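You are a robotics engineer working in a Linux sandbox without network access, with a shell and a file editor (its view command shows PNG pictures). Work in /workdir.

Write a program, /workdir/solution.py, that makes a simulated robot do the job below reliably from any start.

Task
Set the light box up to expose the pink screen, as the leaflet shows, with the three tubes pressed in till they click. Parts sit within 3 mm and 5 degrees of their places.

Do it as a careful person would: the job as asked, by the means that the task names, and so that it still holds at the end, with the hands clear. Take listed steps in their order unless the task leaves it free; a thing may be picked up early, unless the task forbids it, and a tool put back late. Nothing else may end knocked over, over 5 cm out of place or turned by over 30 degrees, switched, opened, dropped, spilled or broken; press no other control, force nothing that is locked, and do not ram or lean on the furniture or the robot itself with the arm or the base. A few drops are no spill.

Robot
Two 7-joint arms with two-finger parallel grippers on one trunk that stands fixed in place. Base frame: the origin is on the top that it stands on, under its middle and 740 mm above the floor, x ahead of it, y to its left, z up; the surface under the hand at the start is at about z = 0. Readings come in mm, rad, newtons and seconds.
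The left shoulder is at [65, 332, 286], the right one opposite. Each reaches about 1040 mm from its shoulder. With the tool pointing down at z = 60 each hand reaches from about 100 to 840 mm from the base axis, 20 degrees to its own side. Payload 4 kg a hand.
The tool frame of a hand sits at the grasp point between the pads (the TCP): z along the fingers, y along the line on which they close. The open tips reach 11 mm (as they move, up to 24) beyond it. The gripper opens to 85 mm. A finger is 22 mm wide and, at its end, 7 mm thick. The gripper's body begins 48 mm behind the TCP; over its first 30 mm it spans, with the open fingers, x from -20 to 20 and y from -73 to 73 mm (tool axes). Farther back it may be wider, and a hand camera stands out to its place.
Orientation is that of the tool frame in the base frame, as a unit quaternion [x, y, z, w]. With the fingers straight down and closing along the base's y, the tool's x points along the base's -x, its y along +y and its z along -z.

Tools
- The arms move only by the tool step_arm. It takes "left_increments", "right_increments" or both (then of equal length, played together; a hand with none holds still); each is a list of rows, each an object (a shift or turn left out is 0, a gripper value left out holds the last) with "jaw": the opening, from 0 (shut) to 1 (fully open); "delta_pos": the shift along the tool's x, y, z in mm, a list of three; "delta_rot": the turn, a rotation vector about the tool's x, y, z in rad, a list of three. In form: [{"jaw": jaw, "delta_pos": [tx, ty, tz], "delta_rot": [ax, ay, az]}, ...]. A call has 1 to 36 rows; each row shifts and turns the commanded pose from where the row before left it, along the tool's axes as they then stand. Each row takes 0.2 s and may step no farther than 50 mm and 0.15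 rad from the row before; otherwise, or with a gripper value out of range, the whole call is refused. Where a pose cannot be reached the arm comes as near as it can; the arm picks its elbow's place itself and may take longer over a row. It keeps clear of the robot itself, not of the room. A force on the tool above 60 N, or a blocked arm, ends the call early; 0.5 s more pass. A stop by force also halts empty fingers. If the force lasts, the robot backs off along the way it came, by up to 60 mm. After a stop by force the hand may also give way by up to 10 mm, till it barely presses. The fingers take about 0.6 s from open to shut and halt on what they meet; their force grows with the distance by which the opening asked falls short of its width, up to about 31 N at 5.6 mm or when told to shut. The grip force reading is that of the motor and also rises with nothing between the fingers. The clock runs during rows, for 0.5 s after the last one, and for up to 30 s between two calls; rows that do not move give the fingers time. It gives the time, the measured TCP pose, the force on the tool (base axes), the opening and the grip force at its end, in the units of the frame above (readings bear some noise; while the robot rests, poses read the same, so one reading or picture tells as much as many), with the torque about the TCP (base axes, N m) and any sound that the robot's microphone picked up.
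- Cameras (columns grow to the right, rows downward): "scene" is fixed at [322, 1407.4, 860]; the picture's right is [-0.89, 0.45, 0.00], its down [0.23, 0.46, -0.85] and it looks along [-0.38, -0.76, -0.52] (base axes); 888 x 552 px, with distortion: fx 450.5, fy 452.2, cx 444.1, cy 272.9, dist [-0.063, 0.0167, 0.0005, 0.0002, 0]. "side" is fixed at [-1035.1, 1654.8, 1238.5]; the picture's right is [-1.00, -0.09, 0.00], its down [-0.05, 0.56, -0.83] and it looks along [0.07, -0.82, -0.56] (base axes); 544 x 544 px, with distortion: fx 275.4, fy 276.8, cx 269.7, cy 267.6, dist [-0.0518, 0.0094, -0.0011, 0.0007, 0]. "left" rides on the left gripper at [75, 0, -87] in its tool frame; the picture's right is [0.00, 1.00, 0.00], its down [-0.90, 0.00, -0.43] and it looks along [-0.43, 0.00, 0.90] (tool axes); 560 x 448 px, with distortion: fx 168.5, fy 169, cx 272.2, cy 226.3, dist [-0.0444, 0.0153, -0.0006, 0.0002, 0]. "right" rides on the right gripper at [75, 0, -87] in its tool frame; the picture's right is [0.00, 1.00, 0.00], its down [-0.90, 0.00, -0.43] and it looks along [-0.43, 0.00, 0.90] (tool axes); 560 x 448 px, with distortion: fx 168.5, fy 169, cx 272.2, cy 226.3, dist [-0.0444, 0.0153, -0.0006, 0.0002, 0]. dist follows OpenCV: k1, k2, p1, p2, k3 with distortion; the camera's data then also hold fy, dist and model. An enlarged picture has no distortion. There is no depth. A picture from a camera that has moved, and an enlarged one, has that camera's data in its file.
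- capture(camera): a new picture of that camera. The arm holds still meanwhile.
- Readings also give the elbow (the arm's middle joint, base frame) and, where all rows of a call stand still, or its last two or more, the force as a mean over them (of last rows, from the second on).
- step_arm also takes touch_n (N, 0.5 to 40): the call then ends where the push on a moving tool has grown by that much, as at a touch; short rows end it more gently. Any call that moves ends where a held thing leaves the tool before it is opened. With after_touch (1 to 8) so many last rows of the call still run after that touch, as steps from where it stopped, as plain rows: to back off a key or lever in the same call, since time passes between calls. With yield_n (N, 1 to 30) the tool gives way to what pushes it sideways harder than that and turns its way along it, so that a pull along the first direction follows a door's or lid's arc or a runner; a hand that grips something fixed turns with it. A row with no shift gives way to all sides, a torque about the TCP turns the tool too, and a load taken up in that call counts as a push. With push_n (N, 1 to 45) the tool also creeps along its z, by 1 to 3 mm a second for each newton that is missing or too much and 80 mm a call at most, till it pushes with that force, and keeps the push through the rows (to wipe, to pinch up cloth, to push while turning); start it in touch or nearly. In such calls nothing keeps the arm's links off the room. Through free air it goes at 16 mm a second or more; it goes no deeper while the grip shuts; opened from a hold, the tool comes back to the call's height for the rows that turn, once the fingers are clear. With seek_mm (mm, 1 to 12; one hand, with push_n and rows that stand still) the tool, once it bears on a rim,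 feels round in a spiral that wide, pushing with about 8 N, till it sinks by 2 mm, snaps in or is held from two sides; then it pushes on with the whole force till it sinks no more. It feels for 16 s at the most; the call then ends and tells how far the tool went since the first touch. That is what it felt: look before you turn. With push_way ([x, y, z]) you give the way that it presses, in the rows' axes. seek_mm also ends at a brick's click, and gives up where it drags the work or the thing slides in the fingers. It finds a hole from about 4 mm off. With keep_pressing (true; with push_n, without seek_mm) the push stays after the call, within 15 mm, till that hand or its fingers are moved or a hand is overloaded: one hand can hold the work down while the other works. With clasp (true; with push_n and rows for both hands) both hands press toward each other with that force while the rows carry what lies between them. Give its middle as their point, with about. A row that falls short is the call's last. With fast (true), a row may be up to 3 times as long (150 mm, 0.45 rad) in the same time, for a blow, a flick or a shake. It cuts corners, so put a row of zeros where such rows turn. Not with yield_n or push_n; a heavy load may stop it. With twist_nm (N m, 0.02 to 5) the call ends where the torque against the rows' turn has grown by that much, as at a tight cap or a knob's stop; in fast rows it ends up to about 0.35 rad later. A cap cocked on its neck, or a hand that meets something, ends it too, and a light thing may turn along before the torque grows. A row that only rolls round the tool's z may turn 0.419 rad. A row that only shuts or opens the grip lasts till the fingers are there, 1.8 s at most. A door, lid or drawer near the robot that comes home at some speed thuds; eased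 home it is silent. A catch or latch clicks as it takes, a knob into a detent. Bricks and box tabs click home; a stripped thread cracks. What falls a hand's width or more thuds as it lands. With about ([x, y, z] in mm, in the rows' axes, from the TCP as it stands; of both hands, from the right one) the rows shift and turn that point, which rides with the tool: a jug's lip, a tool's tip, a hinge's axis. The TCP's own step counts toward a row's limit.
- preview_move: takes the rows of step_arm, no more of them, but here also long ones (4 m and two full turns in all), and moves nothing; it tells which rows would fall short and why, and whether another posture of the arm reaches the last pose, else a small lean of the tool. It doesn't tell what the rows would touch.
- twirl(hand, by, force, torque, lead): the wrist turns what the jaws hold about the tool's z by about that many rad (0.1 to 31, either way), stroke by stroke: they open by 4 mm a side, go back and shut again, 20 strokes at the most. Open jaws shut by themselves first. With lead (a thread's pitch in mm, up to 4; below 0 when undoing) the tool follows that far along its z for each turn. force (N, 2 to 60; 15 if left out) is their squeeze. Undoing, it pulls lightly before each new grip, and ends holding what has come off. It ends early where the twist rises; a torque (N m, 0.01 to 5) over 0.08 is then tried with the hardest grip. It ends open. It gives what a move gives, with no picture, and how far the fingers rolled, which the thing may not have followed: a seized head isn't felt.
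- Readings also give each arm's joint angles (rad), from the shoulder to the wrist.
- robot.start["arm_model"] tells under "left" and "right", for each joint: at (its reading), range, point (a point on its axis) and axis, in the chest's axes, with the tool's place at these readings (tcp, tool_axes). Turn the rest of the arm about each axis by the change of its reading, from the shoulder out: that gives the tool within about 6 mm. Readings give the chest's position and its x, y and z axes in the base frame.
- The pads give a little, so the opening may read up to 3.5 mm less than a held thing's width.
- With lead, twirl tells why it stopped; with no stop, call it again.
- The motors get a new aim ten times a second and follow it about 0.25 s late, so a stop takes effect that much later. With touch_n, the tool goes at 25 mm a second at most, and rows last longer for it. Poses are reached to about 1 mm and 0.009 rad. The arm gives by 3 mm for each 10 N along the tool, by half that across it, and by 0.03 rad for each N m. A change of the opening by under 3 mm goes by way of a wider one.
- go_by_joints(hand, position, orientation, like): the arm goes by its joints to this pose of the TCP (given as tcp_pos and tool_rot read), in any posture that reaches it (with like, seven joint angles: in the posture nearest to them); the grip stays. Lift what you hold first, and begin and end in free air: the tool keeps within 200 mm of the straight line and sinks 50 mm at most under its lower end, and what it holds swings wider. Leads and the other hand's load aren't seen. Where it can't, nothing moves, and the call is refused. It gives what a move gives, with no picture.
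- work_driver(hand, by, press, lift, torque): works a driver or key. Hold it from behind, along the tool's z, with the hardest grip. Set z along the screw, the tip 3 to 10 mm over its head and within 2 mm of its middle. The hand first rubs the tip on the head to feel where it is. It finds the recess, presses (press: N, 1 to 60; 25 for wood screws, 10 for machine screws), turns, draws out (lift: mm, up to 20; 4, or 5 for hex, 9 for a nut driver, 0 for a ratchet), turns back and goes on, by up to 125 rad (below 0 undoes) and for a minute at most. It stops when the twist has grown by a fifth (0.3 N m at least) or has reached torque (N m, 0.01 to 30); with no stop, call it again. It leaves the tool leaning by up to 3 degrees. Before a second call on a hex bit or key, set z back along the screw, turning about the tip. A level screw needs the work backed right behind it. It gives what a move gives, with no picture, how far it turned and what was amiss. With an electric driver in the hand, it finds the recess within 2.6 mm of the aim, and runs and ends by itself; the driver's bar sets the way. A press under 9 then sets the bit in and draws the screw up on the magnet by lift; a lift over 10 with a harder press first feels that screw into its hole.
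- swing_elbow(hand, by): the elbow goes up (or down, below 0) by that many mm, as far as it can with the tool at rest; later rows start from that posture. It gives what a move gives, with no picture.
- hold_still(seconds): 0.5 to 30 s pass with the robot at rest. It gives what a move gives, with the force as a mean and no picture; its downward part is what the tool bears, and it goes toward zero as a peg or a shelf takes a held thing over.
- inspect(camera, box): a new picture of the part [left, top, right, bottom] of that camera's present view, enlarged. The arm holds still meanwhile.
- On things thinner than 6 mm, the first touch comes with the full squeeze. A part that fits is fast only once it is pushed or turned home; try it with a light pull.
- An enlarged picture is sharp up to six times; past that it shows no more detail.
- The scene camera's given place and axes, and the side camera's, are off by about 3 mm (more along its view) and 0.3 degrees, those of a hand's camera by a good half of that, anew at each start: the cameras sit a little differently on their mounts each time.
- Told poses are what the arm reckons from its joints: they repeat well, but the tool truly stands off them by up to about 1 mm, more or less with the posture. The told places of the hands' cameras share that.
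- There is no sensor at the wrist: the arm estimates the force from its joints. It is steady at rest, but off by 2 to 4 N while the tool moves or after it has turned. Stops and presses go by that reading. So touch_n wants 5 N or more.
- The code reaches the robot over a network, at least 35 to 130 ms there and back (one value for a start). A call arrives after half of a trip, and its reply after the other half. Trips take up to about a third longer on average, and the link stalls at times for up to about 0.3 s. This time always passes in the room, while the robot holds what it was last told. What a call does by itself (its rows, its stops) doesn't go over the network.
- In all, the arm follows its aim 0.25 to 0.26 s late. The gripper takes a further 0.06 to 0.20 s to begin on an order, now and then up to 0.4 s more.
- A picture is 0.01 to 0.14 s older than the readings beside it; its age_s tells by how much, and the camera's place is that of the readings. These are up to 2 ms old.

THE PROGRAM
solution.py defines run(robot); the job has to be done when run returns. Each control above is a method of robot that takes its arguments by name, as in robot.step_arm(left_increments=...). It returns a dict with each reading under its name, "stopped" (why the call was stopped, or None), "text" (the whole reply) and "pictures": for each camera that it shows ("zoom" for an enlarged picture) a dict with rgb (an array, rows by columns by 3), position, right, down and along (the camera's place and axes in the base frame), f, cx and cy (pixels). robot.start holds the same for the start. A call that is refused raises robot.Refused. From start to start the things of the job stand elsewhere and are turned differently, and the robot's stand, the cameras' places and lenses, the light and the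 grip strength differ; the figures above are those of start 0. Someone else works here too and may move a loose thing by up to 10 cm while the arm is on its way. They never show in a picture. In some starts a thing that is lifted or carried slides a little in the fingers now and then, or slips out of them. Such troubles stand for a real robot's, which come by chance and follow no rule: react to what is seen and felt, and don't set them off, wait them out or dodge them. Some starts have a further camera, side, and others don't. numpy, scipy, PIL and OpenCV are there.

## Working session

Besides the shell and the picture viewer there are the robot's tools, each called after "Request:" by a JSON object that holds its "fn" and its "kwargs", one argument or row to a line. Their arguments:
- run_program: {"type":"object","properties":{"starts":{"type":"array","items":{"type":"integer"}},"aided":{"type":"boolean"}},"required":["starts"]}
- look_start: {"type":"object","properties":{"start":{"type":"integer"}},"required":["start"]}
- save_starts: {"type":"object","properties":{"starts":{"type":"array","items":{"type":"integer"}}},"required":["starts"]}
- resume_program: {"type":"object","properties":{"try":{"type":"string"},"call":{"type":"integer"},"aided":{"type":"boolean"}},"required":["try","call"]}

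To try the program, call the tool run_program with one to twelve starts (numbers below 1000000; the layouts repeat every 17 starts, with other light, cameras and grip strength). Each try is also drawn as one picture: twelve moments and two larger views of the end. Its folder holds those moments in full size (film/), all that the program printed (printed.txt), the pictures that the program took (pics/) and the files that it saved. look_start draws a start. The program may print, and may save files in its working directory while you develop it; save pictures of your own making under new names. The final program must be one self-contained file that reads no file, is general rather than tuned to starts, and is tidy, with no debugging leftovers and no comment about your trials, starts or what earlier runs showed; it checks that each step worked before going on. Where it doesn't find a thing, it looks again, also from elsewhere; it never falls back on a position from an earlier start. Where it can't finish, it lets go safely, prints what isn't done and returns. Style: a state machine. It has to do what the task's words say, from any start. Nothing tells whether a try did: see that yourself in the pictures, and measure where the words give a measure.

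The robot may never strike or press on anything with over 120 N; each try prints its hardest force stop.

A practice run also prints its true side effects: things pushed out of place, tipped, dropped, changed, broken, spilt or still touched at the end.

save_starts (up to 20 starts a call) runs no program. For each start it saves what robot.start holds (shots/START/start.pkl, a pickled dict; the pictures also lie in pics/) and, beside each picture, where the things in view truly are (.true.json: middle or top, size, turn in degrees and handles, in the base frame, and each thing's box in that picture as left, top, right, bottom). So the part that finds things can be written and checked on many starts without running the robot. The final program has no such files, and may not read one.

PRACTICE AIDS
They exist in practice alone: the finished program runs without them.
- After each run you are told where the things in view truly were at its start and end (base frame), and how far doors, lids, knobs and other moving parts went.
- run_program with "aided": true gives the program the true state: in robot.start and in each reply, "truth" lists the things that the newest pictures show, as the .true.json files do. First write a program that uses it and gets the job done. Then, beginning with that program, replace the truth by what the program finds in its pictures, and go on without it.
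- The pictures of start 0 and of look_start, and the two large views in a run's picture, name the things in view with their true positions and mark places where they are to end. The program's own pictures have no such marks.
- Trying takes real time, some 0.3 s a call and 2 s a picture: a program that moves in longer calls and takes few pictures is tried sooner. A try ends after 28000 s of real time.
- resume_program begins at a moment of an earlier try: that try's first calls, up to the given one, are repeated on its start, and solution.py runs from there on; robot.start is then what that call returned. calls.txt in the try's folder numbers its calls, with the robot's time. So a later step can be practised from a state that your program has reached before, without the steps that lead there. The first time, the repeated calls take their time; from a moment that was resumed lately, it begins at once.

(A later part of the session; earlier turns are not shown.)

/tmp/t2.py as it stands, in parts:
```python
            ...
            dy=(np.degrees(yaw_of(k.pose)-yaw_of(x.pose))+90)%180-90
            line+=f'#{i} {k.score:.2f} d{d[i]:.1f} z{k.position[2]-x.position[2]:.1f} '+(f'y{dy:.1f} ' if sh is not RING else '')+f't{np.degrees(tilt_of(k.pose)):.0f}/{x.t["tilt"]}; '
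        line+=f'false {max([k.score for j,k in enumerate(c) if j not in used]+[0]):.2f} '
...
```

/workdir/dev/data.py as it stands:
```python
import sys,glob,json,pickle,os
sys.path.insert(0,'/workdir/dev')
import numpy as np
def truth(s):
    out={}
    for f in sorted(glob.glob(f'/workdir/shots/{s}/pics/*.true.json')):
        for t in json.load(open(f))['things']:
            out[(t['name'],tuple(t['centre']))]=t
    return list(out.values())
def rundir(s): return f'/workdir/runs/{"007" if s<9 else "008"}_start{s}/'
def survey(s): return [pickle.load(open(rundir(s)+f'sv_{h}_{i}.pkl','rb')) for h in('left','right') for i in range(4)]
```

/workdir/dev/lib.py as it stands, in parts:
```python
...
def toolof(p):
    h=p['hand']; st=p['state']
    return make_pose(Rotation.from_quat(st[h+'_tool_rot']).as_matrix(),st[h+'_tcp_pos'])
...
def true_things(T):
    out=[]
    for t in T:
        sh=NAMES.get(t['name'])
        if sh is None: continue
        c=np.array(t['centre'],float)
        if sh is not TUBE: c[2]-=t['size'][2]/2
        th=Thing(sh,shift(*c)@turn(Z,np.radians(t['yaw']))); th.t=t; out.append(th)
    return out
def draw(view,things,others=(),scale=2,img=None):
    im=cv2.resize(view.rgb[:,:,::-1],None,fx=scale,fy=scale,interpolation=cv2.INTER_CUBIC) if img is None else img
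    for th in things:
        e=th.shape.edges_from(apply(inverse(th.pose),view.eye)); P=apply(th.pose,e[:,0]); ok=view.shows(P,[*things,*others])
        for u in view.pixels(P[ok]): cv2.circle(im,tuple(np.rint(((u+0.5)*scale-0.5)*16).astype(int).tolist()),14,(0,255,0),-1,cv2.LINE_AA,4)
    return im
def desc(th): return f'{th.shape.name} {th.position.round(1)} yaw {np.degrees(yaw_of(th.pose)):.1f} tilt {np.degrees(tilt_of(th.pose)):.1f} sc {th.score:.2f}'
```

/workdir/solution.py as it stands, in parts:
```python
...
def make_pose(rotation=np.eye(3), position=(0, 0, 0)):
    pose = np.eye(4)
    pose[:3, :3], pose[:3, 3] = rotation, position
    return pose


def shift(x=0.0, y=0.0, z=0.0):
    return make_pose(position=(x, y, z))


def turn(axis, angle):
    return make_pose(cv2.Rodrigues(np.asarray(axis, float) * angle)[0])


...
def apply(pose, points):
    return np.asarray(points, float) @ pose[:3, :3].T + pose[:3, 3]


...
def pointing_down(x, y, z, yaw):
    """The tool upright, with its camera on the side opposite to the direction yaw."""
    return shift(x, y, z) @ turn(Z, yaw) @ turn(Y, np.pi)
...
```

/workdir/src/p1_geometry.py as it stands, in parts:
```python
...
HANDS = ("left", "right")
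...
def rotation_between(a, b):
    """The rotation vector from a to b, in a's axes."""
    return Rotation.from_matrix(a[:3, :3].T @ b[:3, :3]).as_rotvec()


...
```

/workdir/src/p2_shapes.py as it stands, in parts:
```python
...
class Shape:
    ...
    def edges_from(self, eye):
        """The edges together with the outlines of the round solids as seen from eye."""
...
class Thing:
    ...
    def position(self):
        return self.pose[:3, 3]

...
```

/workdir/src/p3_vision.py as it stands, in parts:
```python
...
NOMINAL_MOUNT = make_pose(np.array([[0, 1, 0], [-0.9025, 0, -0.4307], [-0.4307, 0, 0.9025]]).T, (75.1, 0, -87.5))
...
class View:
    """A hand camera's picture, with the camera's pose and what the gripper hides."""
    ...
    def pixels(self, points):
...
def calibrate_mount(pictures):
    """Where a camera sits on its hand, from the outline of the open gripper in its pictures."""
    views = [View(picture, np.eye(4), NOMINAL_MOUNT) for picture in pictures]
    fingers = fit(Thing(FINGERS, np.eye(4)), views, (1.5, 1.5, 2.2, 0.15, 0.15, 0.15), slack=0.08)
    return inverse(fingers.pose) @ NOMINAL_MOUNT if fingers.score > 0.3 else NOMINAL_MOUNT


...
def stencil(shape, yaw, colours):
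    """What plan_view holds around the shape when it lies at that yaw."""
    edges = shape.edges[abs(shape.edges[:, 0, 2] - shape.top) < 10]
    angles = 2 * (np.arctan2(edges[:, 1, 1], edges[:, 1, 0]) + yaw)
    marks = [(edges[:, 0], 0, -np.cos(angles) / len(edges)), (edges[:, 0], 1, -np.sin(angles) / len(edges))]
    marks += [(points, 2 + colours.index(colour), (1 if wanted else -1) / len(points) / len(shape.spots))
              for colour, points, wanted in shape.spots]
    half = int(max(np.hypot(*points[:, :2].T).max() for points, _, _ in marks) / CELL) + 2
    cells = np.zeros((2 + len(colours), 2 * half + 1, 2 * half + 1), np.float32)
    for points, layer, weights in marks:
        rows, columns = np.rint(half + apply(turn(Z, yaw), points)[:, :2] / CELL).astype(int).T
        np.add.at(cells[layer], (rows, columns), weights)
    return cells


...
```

```bash
cd /workdir && python /tmp/t2.py "screen,pad,ring"; python /tmp/t2.py "tube board,pad board,leaflet"
```

```text
 0 | screen #0 0.78 d1.1 z-2.2 y0.5 t1/0; false 0.49 (1.6,1.8s)| pad #0 0.44 d1.1 z-0.7 y0.1 t2/0; false 0.21 (1.3,1.4s)| ring #1 0.65 d0.9 z0.1 t1/0; #0 0.68 d0.2 z-0.1 t0/0; false 0.18 (0.4,0.5s)
 1 | screen #0 0.78 d0.5 z-1.5 y0.0 t0/0; false 0.49 (1.6,1.7s)| pad #0 0.56 d1.7 z0.6 y-0.6 t4/4; false 0.30 (1.2,1.3s)| ring #0 0.67 d4.2 z-1.6 t19/19; #1 0.40 d3.0 z-7.1 t2/22; false 0.19 (0.3,0.4s)
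 2 | screen #0 0.75 d0.3 z-0.4 y0.1 t0/0; false 0.42 (1.4,1.6s)| pad #0 0.56 d1.4 z-0.5 y-0.9 t1/0; false 0.26 (1.1,1.3s)| ring #0 0.67 d0.2 z-0.3 t0/0; #1 0.39 d2.9 z-1.4 t11/24; false 0.17 (0.3,0.4s)
 3 | screen #0 0.79 d0.2 z-1.2 y-0.4 t0/0; false 0.52 (1.4,1.6s)| pad #0 0.47 d0.8 z-0.1 y-0.3 t1/0; false 0.19 (1.1,1.3s)| ring #0 0.61 d1.0 z0.1 t1/0; #1 0.64 d0.7 z0.4 t0/0; false 0.17 (0.3,0.4s)
 4 | screen #0 0.85 d1.4 z-2.2 y0.3 t1/0; false 0.47 (1.4,1.6s)| pad #0 0.62 d2.5 z-1.1 y-0.7 t5/4; false 0.21 (1.2,1.3s)| ring #1 0.71 d0.5 z-1.8 t1/0; #0 0.72 d0.4 z-1.6 t2/0; false 0.16 (0.3,0.4s)
 5 | screen #0 0.72 d1.1 z-1.0 y-0.3 t1/0; false 0.37 (1.5,1.6s)| pad #0 0.45 d2.3 z0.5 y0.7 t2/0; false 0.08 (1.1,1.2s)| ring #1 0.62 d1.1 z-1.9 t1/0; #0 0.67 d2.0 z-0.0 t0/0; false 0.17 (0.3,0.4s)
 6 | screen #0 0.69 d0.9 z-1.7 y-0.4 t0/0; false 0.39 (1.5,1.6s)| pad #0 0.54 d1.1 z0.4 y0.4 t4/4; false 0.28 (1.1,1.3s)| ring #0 0.65 d0.5 z-0.5 t0/0; #1 0.37 d3.0 z-2.5 t18/25; false 0.16 (0.3,0.4s)
 7 | screen #0 0.77 d1.7 z0.1 y-0.3 t0/0; false 0.38 (1.4,1.6s)| pad #0 0.53 d0.6 z2.9 y0.1 t1/0; false 0.17 (1.1,1.2s)| ring #1 0.69 d1.3 z0.8 t1/0; #0 0.73 d1.1 z1.0 t0/0; false 0.18 (0.3,0.4s)
 8 | screen #0 0.78 d1.1 z-1.2 y0.2 t0/0; false 0.50 (1.4,1.5s)| pad #0 0.45 d2.7 z-1.1 y0.2 t4/5; false 0.22 (1.0,1.2s)| ring #1 0.57 d1.5 z-1.1 t1/0; #0 0.48 d1.7 z-1.1 t2/0; false 0.16 (0.3,0.4s)
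 9 | screen #0 0.79 d0.8 z-2.5 y0.2 t1/0; false 0.46 (1.4,1.5s)| pad #0 0.51 d1.1 z-1.2 y0.4 t2/0; false 0.22 (1.1,1.2s)| ring #1 0.68 d0.4 z-1.3 t1/0; #0 0.70 d0.8 z-1.4 t1/0; false 0.17 (0.3,0.4s)
10 | screen #0 0.78 d0.6 z-1.3 y-0.5 t0/0; false 0.43 (1.4,1.6s)| pad #0 0.49 d0.2 z-1.6 y0.3 t2/0; false 0.18 (1.1,1.3s)| ring #1 0.59 d1.7 z-2.5 t1/0; #0 0.69 d0.2 z0.8 t1/0; false 0.14 (0.3,0.4s)
11 | screen #0 0.81 d0.4 z-1.4 y0.2 t0/0; false 0.41 (1.5,1.6s)| pad #0 0.61 d1.9 z-0.3 y-0.3 t1/0; false 0.34 (1.1,1.3s)| ring #1 0.67 d0.7 z-1.1 t1/0; #0 0.67 d0.4 z-1.7 t0/0; false 0.18 (0.3,0.4s)
12 | screen #0 0.77 d1.3 z-1.0 y-0.1 t1/0; false 0.37 (1.4,1.5s)| pad #0 0.53 d1.5 z-0.1 y-0.1 t1/0; false 0.30 (1.1,1.2s)| ring #0 0.72 d0.9 z-1.3 t1/0; #1 0.71 d1.1 z-1.4 t0/0; false 0.18 (0.3,0.4s)
13 | screen #0 0.78 d0.1 z-1.4 y0.4 t0/0; false 0.45 (1.5,1.6s)| pad #0 0.41 d1.4 z1.0 y-0.4 t2/0; false 0.07 (1.1,1.3s)| ring #1 0.49 d5.2 z0.1 t20/20; #0 0.66 d0.7 z-0.4 t1/0; false 0.17 (0.3,0.4s)
14 | screen #0 0.74 d0.3 z-1.3 y0.5 t1/0; false 0.45 (1.4,1.5s)| pad #0 0.53 d1.3 z-1.8 y0.3 t5/5; false 0.20 (1.1,1.2s)| ring #1 0.64 d1.3 z-0.4 t1/0; #0 0.64 d0.8 z-1.8 t1/0; false 0.16 (0.3,0.4s)
15 | screen #0 0.79 d0.6 z-1.5 y0.1 t0/0; false 0.41 (1.4,1.6s)| pad #0 0.51 d2.5 z-0.4 y0.1 t6/7; false 0.26 (1.1,1.2s)| ring #1 0.69 d0.5 z-0.3 t1/0; #0 0.70 d0.7 z-0.8 t1/0; false 0.15 (0.3,0.4s)
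16 | screen #0 0.76 d1.0 z-1.0 y0.4 t0/0; false 0.44 (1.4,1.6s)| pad #0 0.52 d3.3 z-0.3 y-0.0 t4/4; false 0.26 (1.2,1.4s)| ring #1 0.47 d2.6 z-1.9 t10/23; #0 0.70 d1.3 z-0.6 t1/0; false 0.18 (0.4,0.5s)
 0 | tube board #0 0.31 d1.7 z-0.9 y0.1 t0/0; false 0.31 (0.8,0.9s)| pad board #0 0.44 d0.6 z-0.9 y0.5 t0/0; false 0.32 (0.7,0.8s)| leaflet #0 0.87 d2.2 z-0.5 y-0.3 t0/0; false 0.00 (0.7,0.7s)
 1 | tube board #0 0.35 d0.7 z-0.9 y-0.4 t0/0; false 0.19 (0.7,0.8s)| pad board #0 0.27 d0.5 z-0.6 y0.0 t0/0; false 0.28 (0.7,0.7s)| leaflet #0 0.84 d2.9 z-0.5 y0.4 t0/0; false 0.00 (0.7,0.7s)
 2 | tube board #0 0.30 d0.7 z-0.7 y-0.1 t0/0; false 0.26 (0.7,0.8s)| pad board #0 0.39 d0.6 z-0.1 y0.1 t0/0; false 0.23 (0.6,0.7s)| leaflet #0 0.83 d1.7 z-0.5 y-0.4 t0/0; false 0.52 (0.7,0.7s)
 3 | tube board #0 0.30 d1.1 z-0.9 y-0.3 t0/0; false 0.29 (0.7,0.8s)| pad board #0 0.41 d0.6 z-0.6 y-0.3 t0/0; false 0.28 (0.6,0.7s)| leaflet #0 0.73 d0.4 z-0.5 y0.3 t0/0; false 0.49 (0.7,0.7s)
 4 | tube board #0 0.34 d1.0 z-1.1 y-0.4 t0/0; false 0.25 (0.7,0.8s)| pad board #1 0.28 d1.6 z-0.6 y0.3 t0/0; false 0.23 (0.6,0.7s)| leaflet #0 0.70 d2.6 z-0.5 y0.2 t0/0; false 0.11 (0.7,0.7s)
 5 | tube board #0 0.31 d0.1 z-0.7 y0.2 t0/0; false 0.27 (0.7,0.8s)| pad board #0 0.36 d2.4 z-1.0 y-0.1 t0/0; false 0.24 (0.6,0.7s)| leaflet #0 0.84 d2.1 z-0.5 y0.2 t0/0; false 0.55 (0.7,0.7s)
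 6 | tube board #0 0.41 d2.8 z-0.9 y-0.4 t0/0; false 0.31 (0.7,0.8s)| pad board #0 0.38 d0.9 z-0.5 y-0.4 t0/0; false 0.35 (0.6,0.7s)| leaflet #0 0.65 d2.9 z-0.5 y0.0 t0/0; false 0.14 (0.7,0.7s)
 7 | tube board #0 0.40 d0.4 z-0.4 y-0.0 t0/0; false 0.25 (0.7,0.8s)| pad board #0 0.35 d1.3 z-0.7 y-0.4 t0/0; false 0.29 (0.6,0.7s)| leaflet #0 0.77 d2.1 z-0.5 y-0.2 t0/0; false 0.51 (0.7,0.7s)
 8 | tube board #0 0.34 d1.9 z-0.9 y0.3 t0/0; false 0.21 (0.7,0.8s)| pad board #1 0.29 d1.1 z-0.8 y-0.2 t0/0; false 0.26 (0.6,0.7s)| leaflet #0 0.82 d2.2 z-0.5 y0.0 t0/0; false 0.00 (0.7,0.7s)
 9 | tube board #0 0.44 d1.1 z-1.0 y0.1 t0/0; false 0.21 (0.7,0.8s)| pad board #0 0.33 d1.3 z-0.7 y0.2 t0/0; false 0.38 (0.6,0.7s)| leaflet #0 0.83 d2.1 z-0.5 y0.2 t0/0; false 0.14 (0.7,0.7s)
10 | tube board #0 0.38 d0.8 z-0.4 y-0.1 t0/0; false 0.23 (0.7,0.8s)| pad board #0 0.36 d0.6 z-0.7 y-0.5 t0/0; false 0.29 (0.6,0.7s)| leaflet #0 0.76 d2.7 z-0.5 y0.1 t0/0; false 0.17 (0.7,0.7s)
11 | tube board #1 0.36 d0.7 z-0.6 y-0.4 t0/0; false 0.34 (0.7,0.8s)| pad board #0 0.49 d1.1 z-1.0 y0.1 t0/0; false 0.31 (0.6,0.7s)| leaflet #0 0.84 d3.7 z-0.5 y0.5 t0/0; false 0.54 (0.7,0.7s)
12 | tube board #0 0.30 d0.6 z-0.5 y0.4 t0/0; false 0.28 (0.7,0.8s)| pad board #0 0.39 d1.2 z-0.7 y-0.2 t0/0; false 0.30 (0.6,0.7s)| leaflet #0 0.85 d3.7 z-0.5 y0.7 t0/0; false 0.64 (0.7,0.7s)
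13 | tube board #1 0.37 d0.8 z-0.9 y0.1 t0/0; false 0.27 (0.7,0.8s)| pad board #0 0.37 d0.4 z-0.9 y0.5 t0/0; false 0.29 (0.6,0.7s)| leaflet #0 0.84 d2.5 z-0.5 y0.1 t0/0; false 0.49 (0.7,0.8s)
14 | tube board #0 0.27 d0.6 z-0.6 y-0.2 t0/0; false 0.21 (0.8,0.8s)| pad board #1 0.30 d0.6 z-0.6 y0.4 t0/0; false 0.20 (0.6,0.7s)| leaflet #0 0.79 d2.3 z-0.5 y0.2 t0/0; false 0.14 (0.7,0.7s)
15 | tube board #0 0.28 d1.6 z-0.9 y-0.6 t0/0; false 0.24 (0.8,0.8s)| pad board #0 0.40 d0.5 z-0.9 y0.2 t0/0; false 0.29 (0.7,0.7s)| leaflet #0 0.86 d2.5 z-0.5 y0.2 t0/0; false 0.00 (0.7,0.7s)
16 | tube board #0 0.41 d1.4 z-0.7 y-0.2 t0/0; false 0.29 (0.8,0.9s)| pad board #1 0.31 d1.1 z-0.9 y-0.4 t0/0; false 0.33 (0.7,0.8s)| leaflet #0 0.76 d4.1 z-0.5 y-0.2 t0/0; false 0.00 (0.7,0.8s)
```

```bash
cd /workdir && python - <<'E'
s=open('src/p3_vision.py').read()
s=s.replace('''    edges = shape.edges[abs(shape.edges[:, 0, 2] - shape.top) < 10]
''','''    edges = shape.edges_from(1000 * Z)
    edges = edges[(abs(edges[:, 0, 2] - shape.top) < 10) & (abs(edges[:, 1, 2]) < 0.5)]
''')
s=s.replace("(1 if wanted else -1) / len(points) / len(shape.spots))","(2 if wanted else -2) / len(points) / len(shape.spots))")
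open('src/p3_vision.py','w').write(s)
s=open('dev/lib.py').read()
s=s.replace("c[2]-=t['size'][2]/2","c[2]-=np.ceil(t['size'][2]/2)")
open('dev/lib.py','w').write(s)
E
sed -i 's|t{np.degrees(tilt_of(k.pose)):.0f}/{x.t\["tilt"\]}|t{np.degrees(tilt_of(k.pose)):.0f}/{x.t["tilt"]}|' /tmp/t2.py; python /tmp/t2.py tube
cat > dev/collect_close.py <<'E'
import pickle
def posture(h,T):
    s=1 if h=='left' else -1
    w=T[:3,3]-309.5*T[:3,2]-[60,330*s,286]; az=np.arctan2(w[1],w[0]); d=np.linalg.norm(w)
    if not 270<d<700: return None
    q4=np.arccos((d*d-420**2-314**2)/(2*420*314)); q2=np.arccos(w[2]/d)-np.arctan2(314*np.sin(q4),420+314*np.cos(q4))
    M=(turn(Z,az)@turn(Y,q2+q4))[:3,:3].T@T[:3,:3]
    a=np.arctan2(M[1,2],M[0,2]); q6=np.arccos(M[2,2]); b=np.arctan2(M[2,1],-M[2,0])%(2*np.pi)
    if abs(b-np.pi)>2.8 or q6>1.95: return None
    return [-s*az,q2,0,q4,s*a,q6,s*(b-np.pi)]
def run(robot):
    pickle.dump(robot.start,open('start.pkl','wb'))
    def jump(h,T):
        q=posture(h,T)
        if q is None: return None
        robot.go_by_joints(hand=h,position=T[:3,3].tolist(),orientation=Rotation.from_matrix(T[:3,:3]).as_quat().tolist(),like=[float(v) for v in q])
        return robot.hold_still(seconds=0.5)
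    park={'left':pointing_down(150,650,320,np.radians(255)),'right':pointing_down(150,-650,320,np.radians(105))}
    jump('right',park['right'])
    T=robot.start['truth']; seen=set(); cur='left'
    names={'framed film glass':'left','lamp tube':'left','tube board':'left','light box':'left','coated screen':'right','pressure pad':'right','ring weight':'right'}
    for name,h in names.items():
        ts=[t for t in T if t['name']==name]
        t=max(ts,key=lambda t:t['centre'][0]); c=np.array(t['centre'],float)
        if name=='tube board': c=c+apply(turn(Z,np.radians(t['yaw'])),(0,-85,0))
        if h!=cur: jump(cur,park[cur]); cur=h
        k=0
        for yaw in np.radians([-100,-45,45,100] if name!='light box' else [-100,-60,-20,20,60,100]):
            big=t['size'][0]>180
            P=pointing_down(c[0],c[1],c[2]+(150 if big else 110),yaw)@shift(20 if big else 0,0,0)
            st=jump(h,P)
            if st is None: continue
            st={k_:v for k_,v in st.items() if k_ not in('pictures','text','truth')}
            p=robot.capture(camera=h)['pictures'][h]; p.update(state=st,hand=h)
            pickle.dump(p,open(f'cl_{name.split()[-1]}_{k}.pkl','wb'))
            tool=make_pose(Rotation.from_quat(st[h+'_tool_rot']).as_matrix(),st[h+'_tcp_pos'])
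            v=View(p,tool,NOMINAL_MOUNT); sz=np.array(t['size'])/2+8
            if name=='tube board': sz=np.array([75,70,15])
            px=v.pixels(c+apply(turn(Z,np.radians(t['yaw'])),list(itertools.product(*[(-a,a) for a in sz]))))
            lo=px.min(0).clip(0,None); hi=np.minimum(px.max(0),(559,290))
            z=robot.inspect(camera=h,box=[int(a) for a in(*lo,*hi)])['pictures']['zoom']; z.update(state=st,hand=h)
            pickle.dump(z,open(f'clz_{name.split()[-1]}_{k}.pkl','wb')); k+=1
E
cat src/p1*.py src/p2*.py src/p3*.py dev/collect_close.py > solution.py
```

```text
 0 | tube #1 0.71 d0.4 z-0.5 y0.1 t2/0; #0 0.68 d0.4 z-2.1 y-0.4 t2/1; #2 0.64 d1.1 z0.3 y-0.3 t2/9; false 0.44 (1.8,2.0s)
 1 | tube #2 0.65 d0.6 z-0.1 y0.2 t2/9; #0 0.71 d1.1 z-1.4 y1.0 t2/0; #1 0.60 d1.2 z0.3 y0.1 t6/10; false 0.50 (1.8,2.0s)
 2 | tube #1 0.61 d0.3 z-0.5 y1.1 t2/0; #0 0.69 d0.5 z-0.5 y0.1 t2/0; #2 0.56 d0.8 z-5.2 y-0.7 t0/3; false 0.46 (1.8,2.0s)
 3 | tube #2 0.53 d0.2 z2.1 y-0.9 t7/79; #0 0.64 d0.8 z-1.5 y0.2 t2/0; #1 0.57 d1.4 z0.3 y0.9 t2/0; false 0.47 (1.9,2.1s)
 4 | tube #2 0.62 d2.2 z-3.4 y-0.4 t0/3; #0 0.64 d1.1 z-1.0 y1.1 t2/0; #1 0.62 d1.1 z-3.2 y-0.4 t1/0; false 0.44 (1.8,2.0s)
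 5 | tube #0 0.60 d0.7 z-2.6 y1.4 t1/0; #2 0.64 d1.2 z-2.8 y-0.0 t0/3; #1 0.72 d1.0 z-2.4 y-0.2 t1/0; false 0.54 (1.7,1.9s)
 6 | tube #0 0.61 d3.5 z-2.7 y0.3 t2/0; #4 0.44 d4.2 z4.2 y0.6 t3/7; #1 0.57 d2.1 z-3.6 y-1.0 t1/0; false 0.37 (1.9,2.1s)
 7 | tube #0 0.71 d1.6 z-4.4 y0.1 t1/0; #1 0.68 d0.8 z-2.9 y-0.8 t6/8; #2 0.48 d0.6 z0.6 y0.4 t4/171; false 0.48 (1.9,2.1s)
 8 | tube #0 0.69 d1.2 z-4.3 y-0.6 t2/0; #1 0.61 d0.5 z-1.8 y0.6 t2/0; #2 0.59 d1.6 z-3.4 y-0.1 t1/9; false 0.44 (2.0,2.2s)
 9 | tube #0 0.61 d2.2 z-3.0 y0.1 t1/9; #2 0.65 d0.6 z-0.3 y0.1 t2/0; #1 0.66 d1.4 z-1.7 y-0.6 t1/0; false 0.45 (1.9,2.1s)
10 | tube #2 0.30 d9.2 z1.3 y1.6 t1/45; #0 0.57 d2.2 z-8.3 y1.3 t6/3; #1 0.51 d0.7 z0.5 y0.5 t5/26; false 0.52 (1.9,2.1s)
11 | tube #1 0.65 d0.3 z-0.9 y1.6 t1/0; #0 0.70 d0.9 z-2.3 y-0.7 t1/81; #2 0.62 d0.8 z-3.1 y-0.7 t0/3; false 0.55 (1.8,2.0s)
12 | tube #1 0.62 d0.4 z-1.2 y0.2 t5/4; #2 0.59 d0.8 z1.4 y-0.2 t8/10; #0 0.70 d1.4 z-2.7 y-0.3 t1/0; false 0.48 (1.8,2.0s)
13 | tube #0 0.65 d1.1 z-2.9 y1.4 t2/91; #2 0.50 d0.6 z-3.7 y-0.2 t1/171; #1 0.64 d1.3 z-2.6 y-0.3 t1/9; false 0.46 (1.8,2.0s)
14 | tube #1 0.55 d1.2 z0.2 y-0.5 t6/10; #0 0.58 d1.2 z-1.1 y1.0 t2/0; #2 0.53 d0.6 z-2.4 y-0.7 t1/3; false 0.38 (1.7,1.8s)
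15 | tube #0 0.46 d1.4 z0.5 y2.5 t2/14; #2 0.62 d0.7 z-4.1 y-0.0 t2/5; #1 0.61 d1.7 z-2.4 y-0.3 t1/0; false 0.52 (1.7,1.9s)
16 | tube #2 0.58 d1.2 z-3.9 y-0.4 t0/3; #1 0.61 d0.9 z-2.0 y-0.1 t5/8; #0 0.59 d0.5 z-0.3 y1.3 t2/0; false 0.49 (1.7,1.8s)
```

Request:
{"fn": "run_program", "kwargs": {
  "starts": [0,3],
  "aided": true
}}

```text
start 0: the program ran to its end; ended at 178 s after 88 calls; force stops 0; side effects: none; picture: runs/009_start0/film.png
truly, at the start (base frame, mm): framed film glass middle [398.0, 382.0, 17.0], turned -86.0 degrees; coated screen middle [435.0, -227.0, 21.0], turned -87.0 degrees; pressure pad middle [286.0, -204.0, 43.0], turned 104.0 degrees; ring weight middle [61.0, -139.0, 14.0], turned 61.0 degrees; ring weight middle [215.0, -54.0, 14.0], turned -136.0 degrees; lamp tube middle [167.0, 48.0, 8.0], turned -167.0 degrees; lamp tube middle [135.0, 196.0, 8.0], turned 49.0 degrees; lamp tube middle [219.0, 374.0, 17.0], turned 148.0 degrees; tube board middle [334.0, 378.0, 12.0], turned -86.0 degrees; light box middle [361.0, 65.0, 33.0], turned -90.0 degrees; pad board middle [360.0, -232.0, 5.0], turned -87.0 degrees; light box leaflet middle [644.0, 140.0, 133.0], turned -89.0 degrees; blue t-shirt middle [380.0, 682.0, 36.0], its own corners (two of the hem, then the upper outer ends) [[301.0, 683.0, 2.0], [373.0, 693.0, 2.0], [427.0, 590.0, 1.0], [325.0, 765.0, 1.0]], the middle of its top edge [463.0, 669.0, 5.0], 19% lying open
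truly, at the end (base frame, mm): framed film glass middle [398.0, 382.0, 17.0], turned -86.0 degrees; coated screen middle [435.0, -227.0, 21.0], turned -87.0 degrees; pressure pad middle [286.0, -204.0, 43.0], turned 104.0 degrees; ring weight middle [61.0, -139.0, 14.0], turned 61.0 degrees; ring weight middle [215.0, -54.0, 14.0], turned -136.0 degrees; lamp tube middle [167.0, 48.0, 8.0], turned -167.0 degrees; lamp tube middle [135.0, 196.0, 8.0], turned 49.0 degrees; lamp tube middle [219.0, 374.0, 17.0], turned 148.0 degrees; light box middle [361.0, 65.0, 33.0], turned -90.0 degrees; pad board middle [360.0, -232.0, 5.0], turned -87.0 degrees; folded blue t-shirt middle [130.0, 795.0, 31.0], turned -89.0 degrees; folded blue t-shirt middle [140.0, 799.0, 10.0], turned -91.0 degrees; blue t-shirt middle [380.0, 682.0, 36.0], its own corners (two of the hem, then the upper outer ends) [[301.0, 683.0, 2.0], [373.0, 693.0, 2.0], [427.0, 590.0, 1.0], [325.0, 765.0, 1.0]], the middle of its top edge [463.0, 669.0, 5.0], 19% lying open

start 3: the program ran to its end; ended at 227 s after 104 calls; force stops 0; side effects: none; picture: runs/009_start3/film.png
truly, at the start (base frame, mm): framed film glass middle [431.0, 380.0, 17.0], turned -90.0 degrees; coated screen middle [436.0, -226.0, 21.0], turned -90.0 degrees; pressure pad middle [271.0, -181.0, 43.0], turned -90.0 degrees; ring weight middle [154.0, -105.0, 14.0], turned -64.0 degrees; ring weight middle [74.0, -119.0, 14.0], turned -26.0 degrees; lamp tube middle [197.0, 290.0, 15.0], turned -163.0 degrees; lamp tube middle [155.0, 69.0, 8.0], turned 140.0 degrees; lamp tube middle [147.0, 375.0, 8.0], turned -81.0 degrees; tube board middle [366.0, 380.0, 12.0], turned -90.0 degrees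; light box leaflet middle [641.0, 64.0, 133.0], turned -90.0 degrees; light box middle [361.0, 65.0, 33.0], turned -90.0 degrees; pad board middle [361.0, -225.0, 5.0], turned -90.0 degrees; yellow towel middle [618.0, -311.0, 26.0], its own corners [[628.0, -323.0, 3.0], [631.0, -422.0, 28.0], [616.0, -395.0, 52.0], [680.0, -198.0, 10.0]], 21% lying open
truly, at the end (base frame, mm): framed film glass middle [431.0, 380.0, 17.0], turned -90.0 degrees; coated screen middle [436.0, -226.0, 21.0], turned -90.0 degrees; pressure pad middle [271.0, -181.0, 43.0], turned -90.0 degrees; ring weight middle [154.0, -105.0, 14.0], turned -64.0 degrees; ring weight middle [74.0, -119.0, 14.0], turned -26.0 degrees; lamp tube middle [197.0, 290.0, 15.0], turned -163.0 degrees; lamp tube middle [155.0, 69.0, 8.0], turned 140.0 degrees; lamp tube middle [147.0, 375.0, 8.0], turned -81.0 degrees; pad board middle [361.0, -225.0, 5.0], turned -90.0 degrees; light box middle [361.0, 65.0, 33.0], turned -90.0 degrees; folded blue t-shirt middle [130.0, 795.0, 31.0], turned -89.0 degrees; folded blue t-shirt middle [140.0, 799.0, 10.0], turned -91.0 degrees; blue t-shirt middle [380.0, 682.0, 36.0], its own corners (two of the hem, then the upper outer ends) [[301.0, 682.0, 2.0], [373.0, 693.0, 2.0], [428.0, 590.0, 1.0], [326.0, 765.0, 1.0]], the middle of its top edge [463.0, 669.0, 5.0], 19% lying open
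```

```bash
cd /workdir && cat >> dev/lib.py <<'E'
def closeups(s,key,run='009'):
    d=f'/workdir/runs/{run}_start{s}/'
    allw=[pickle.load(open(f,'rb')) for f in sorted(glob.glob(d+'cl_*.pkl'))]
    M={h:calibrate_mount([p for p in allw if p['hand']==h][:8]) for h in HANDS}
    ps=[pickle.load(open(f,'rb')) for f in sorted(glob.glob(d+f'clz_{key}_*.pkl'))]
    return [View(p,toolof(p),M[p['hand']],85) for p in ps]
E
cat > /tmp/t3.py <<'E'
import sys; sys.path.insert(0,'/workdir/dev')
from lib import *
K={'box':BOX,'glass':GLASS,'tube':TUBE,'screen':SCREEN,'pad':PAD,'weight':RING}
ims=[]
for key in sys.argv[1].split(','):
  sh=K[key]
  for s in(0,3):
    V=closeups(s,key); th=max([t for t in true_things(truth(s)) if t.shape is sh],key=lambda t:t.position[0])
    f=fit(th,V,(2,2,2,1,6 if sh is TUBE else 1,1),slack=0.4); print(s,desc(f),th.position)
    for v in V:
        g=fit(f,[v],(1,1,1,.5,.5,.5),slack=.15); print('   ',(g.position-f.position).round(2),np.degrees(rotation_between(f.pose,g.pose)).round(2),round(g.score,2))
        if s==3 and len(ims)<6 and (v is V[0] or v is V[-2]): im=draw(v,[g],scale=1.6); c=np.zeros((720,900,3),np.uint8); c[:im.shape[0],:im.shape[1]]=im[:720,:900]; ims.append(c)
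cv2.imwrite('/tmp/a.png',np.vstack([np.hstack(ims[i:i+2]) for i in range(0,len(ims),2)]))
E
python /tmp/t3.py box,glass
```

```text
0 light box [ 3.611e+02  6.500e+01 -3.000e-01] yaw -90.0 tilt 0.1 sc 0.62 [361.  65.   0.]
    [-0.17 -0.36 -0.41] [ 0.41 -0.13  0.01] 0.62
    [ 0.35 -0.26 -0.41] [ 0.04 -0.1   0.03] 0.7
    [ 0.   -0.07 -0.16] [0.07 0.14 0.05] 0.58
    [ 0.45  0.34 -0.3 ] [ 0.12 -0.23 -0.03] 0.56
    [ 0.36  0.04 -0.6 ] [ 0.01 -0.15  0.06] 0.71
    [-0.61  0.76 -0.24] [ 0.03 -0.01  0.02] 0.63
3 light box [360.4  65.5  -0.8] yaw -90.0 tilt 0.1 sc 0.59 [361.  65.   0.]
    [ 0.2  -0.57 -0.37] [ 0.33 -0.09  0.05] 0.6
    [ 0.39 -0.61 -0.39] [-0.08 -0.01 -0.01] 0.61
    [ 0.37 -0.26 -0.08] [0.17 0.12 0.02] 0.52
    [ 0.01  0.46 -0.45] [ 0.08 -0.05  0.08] 0.54
    [-0.01  1.25 -0.93] [ 0.1  -0.31 -0.03] 0.66
    [-0.09  0.6  -0.39] [-0.1   0.07 -0.05] 0.59
0 film glass [398.7 382.2   8.7] yaw -85.9 tilt 0.0 sc 0.74 [398. 382.   9.]
    [ 0.37 -0.33 -0.22] [ 0.08 -0.2   0.07] 0.75
    [ 0.23 -0.05 -0.1 ] [ 0.07 -0.12 -0.02] 0.78
    [-0.05  0.12 -0.44] [0.05 0.22 0.07] 0.77
    [-0.4   0.26 -0.26] [-0.03  0.18  0.02] 0.73
3 film glass [430.5 379.8   8.5] yaw -90.2 tilt 0.2 sc 0.72 [431. 380.   9.]
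    [ 0.04 -0.68 -0.32] [ 0.13 -0.27  0.03] 0.8
    [ 0.45  0.02 -0.35] [ 0.16 -0.11  0.02] 0.79
    [-0.1   0.24 -0.45] [ 0.1   0.22 -0.01] 0.79
    [-0.24  0.35 -0.31] [-0.01  0.14  0.04] 0.82
```

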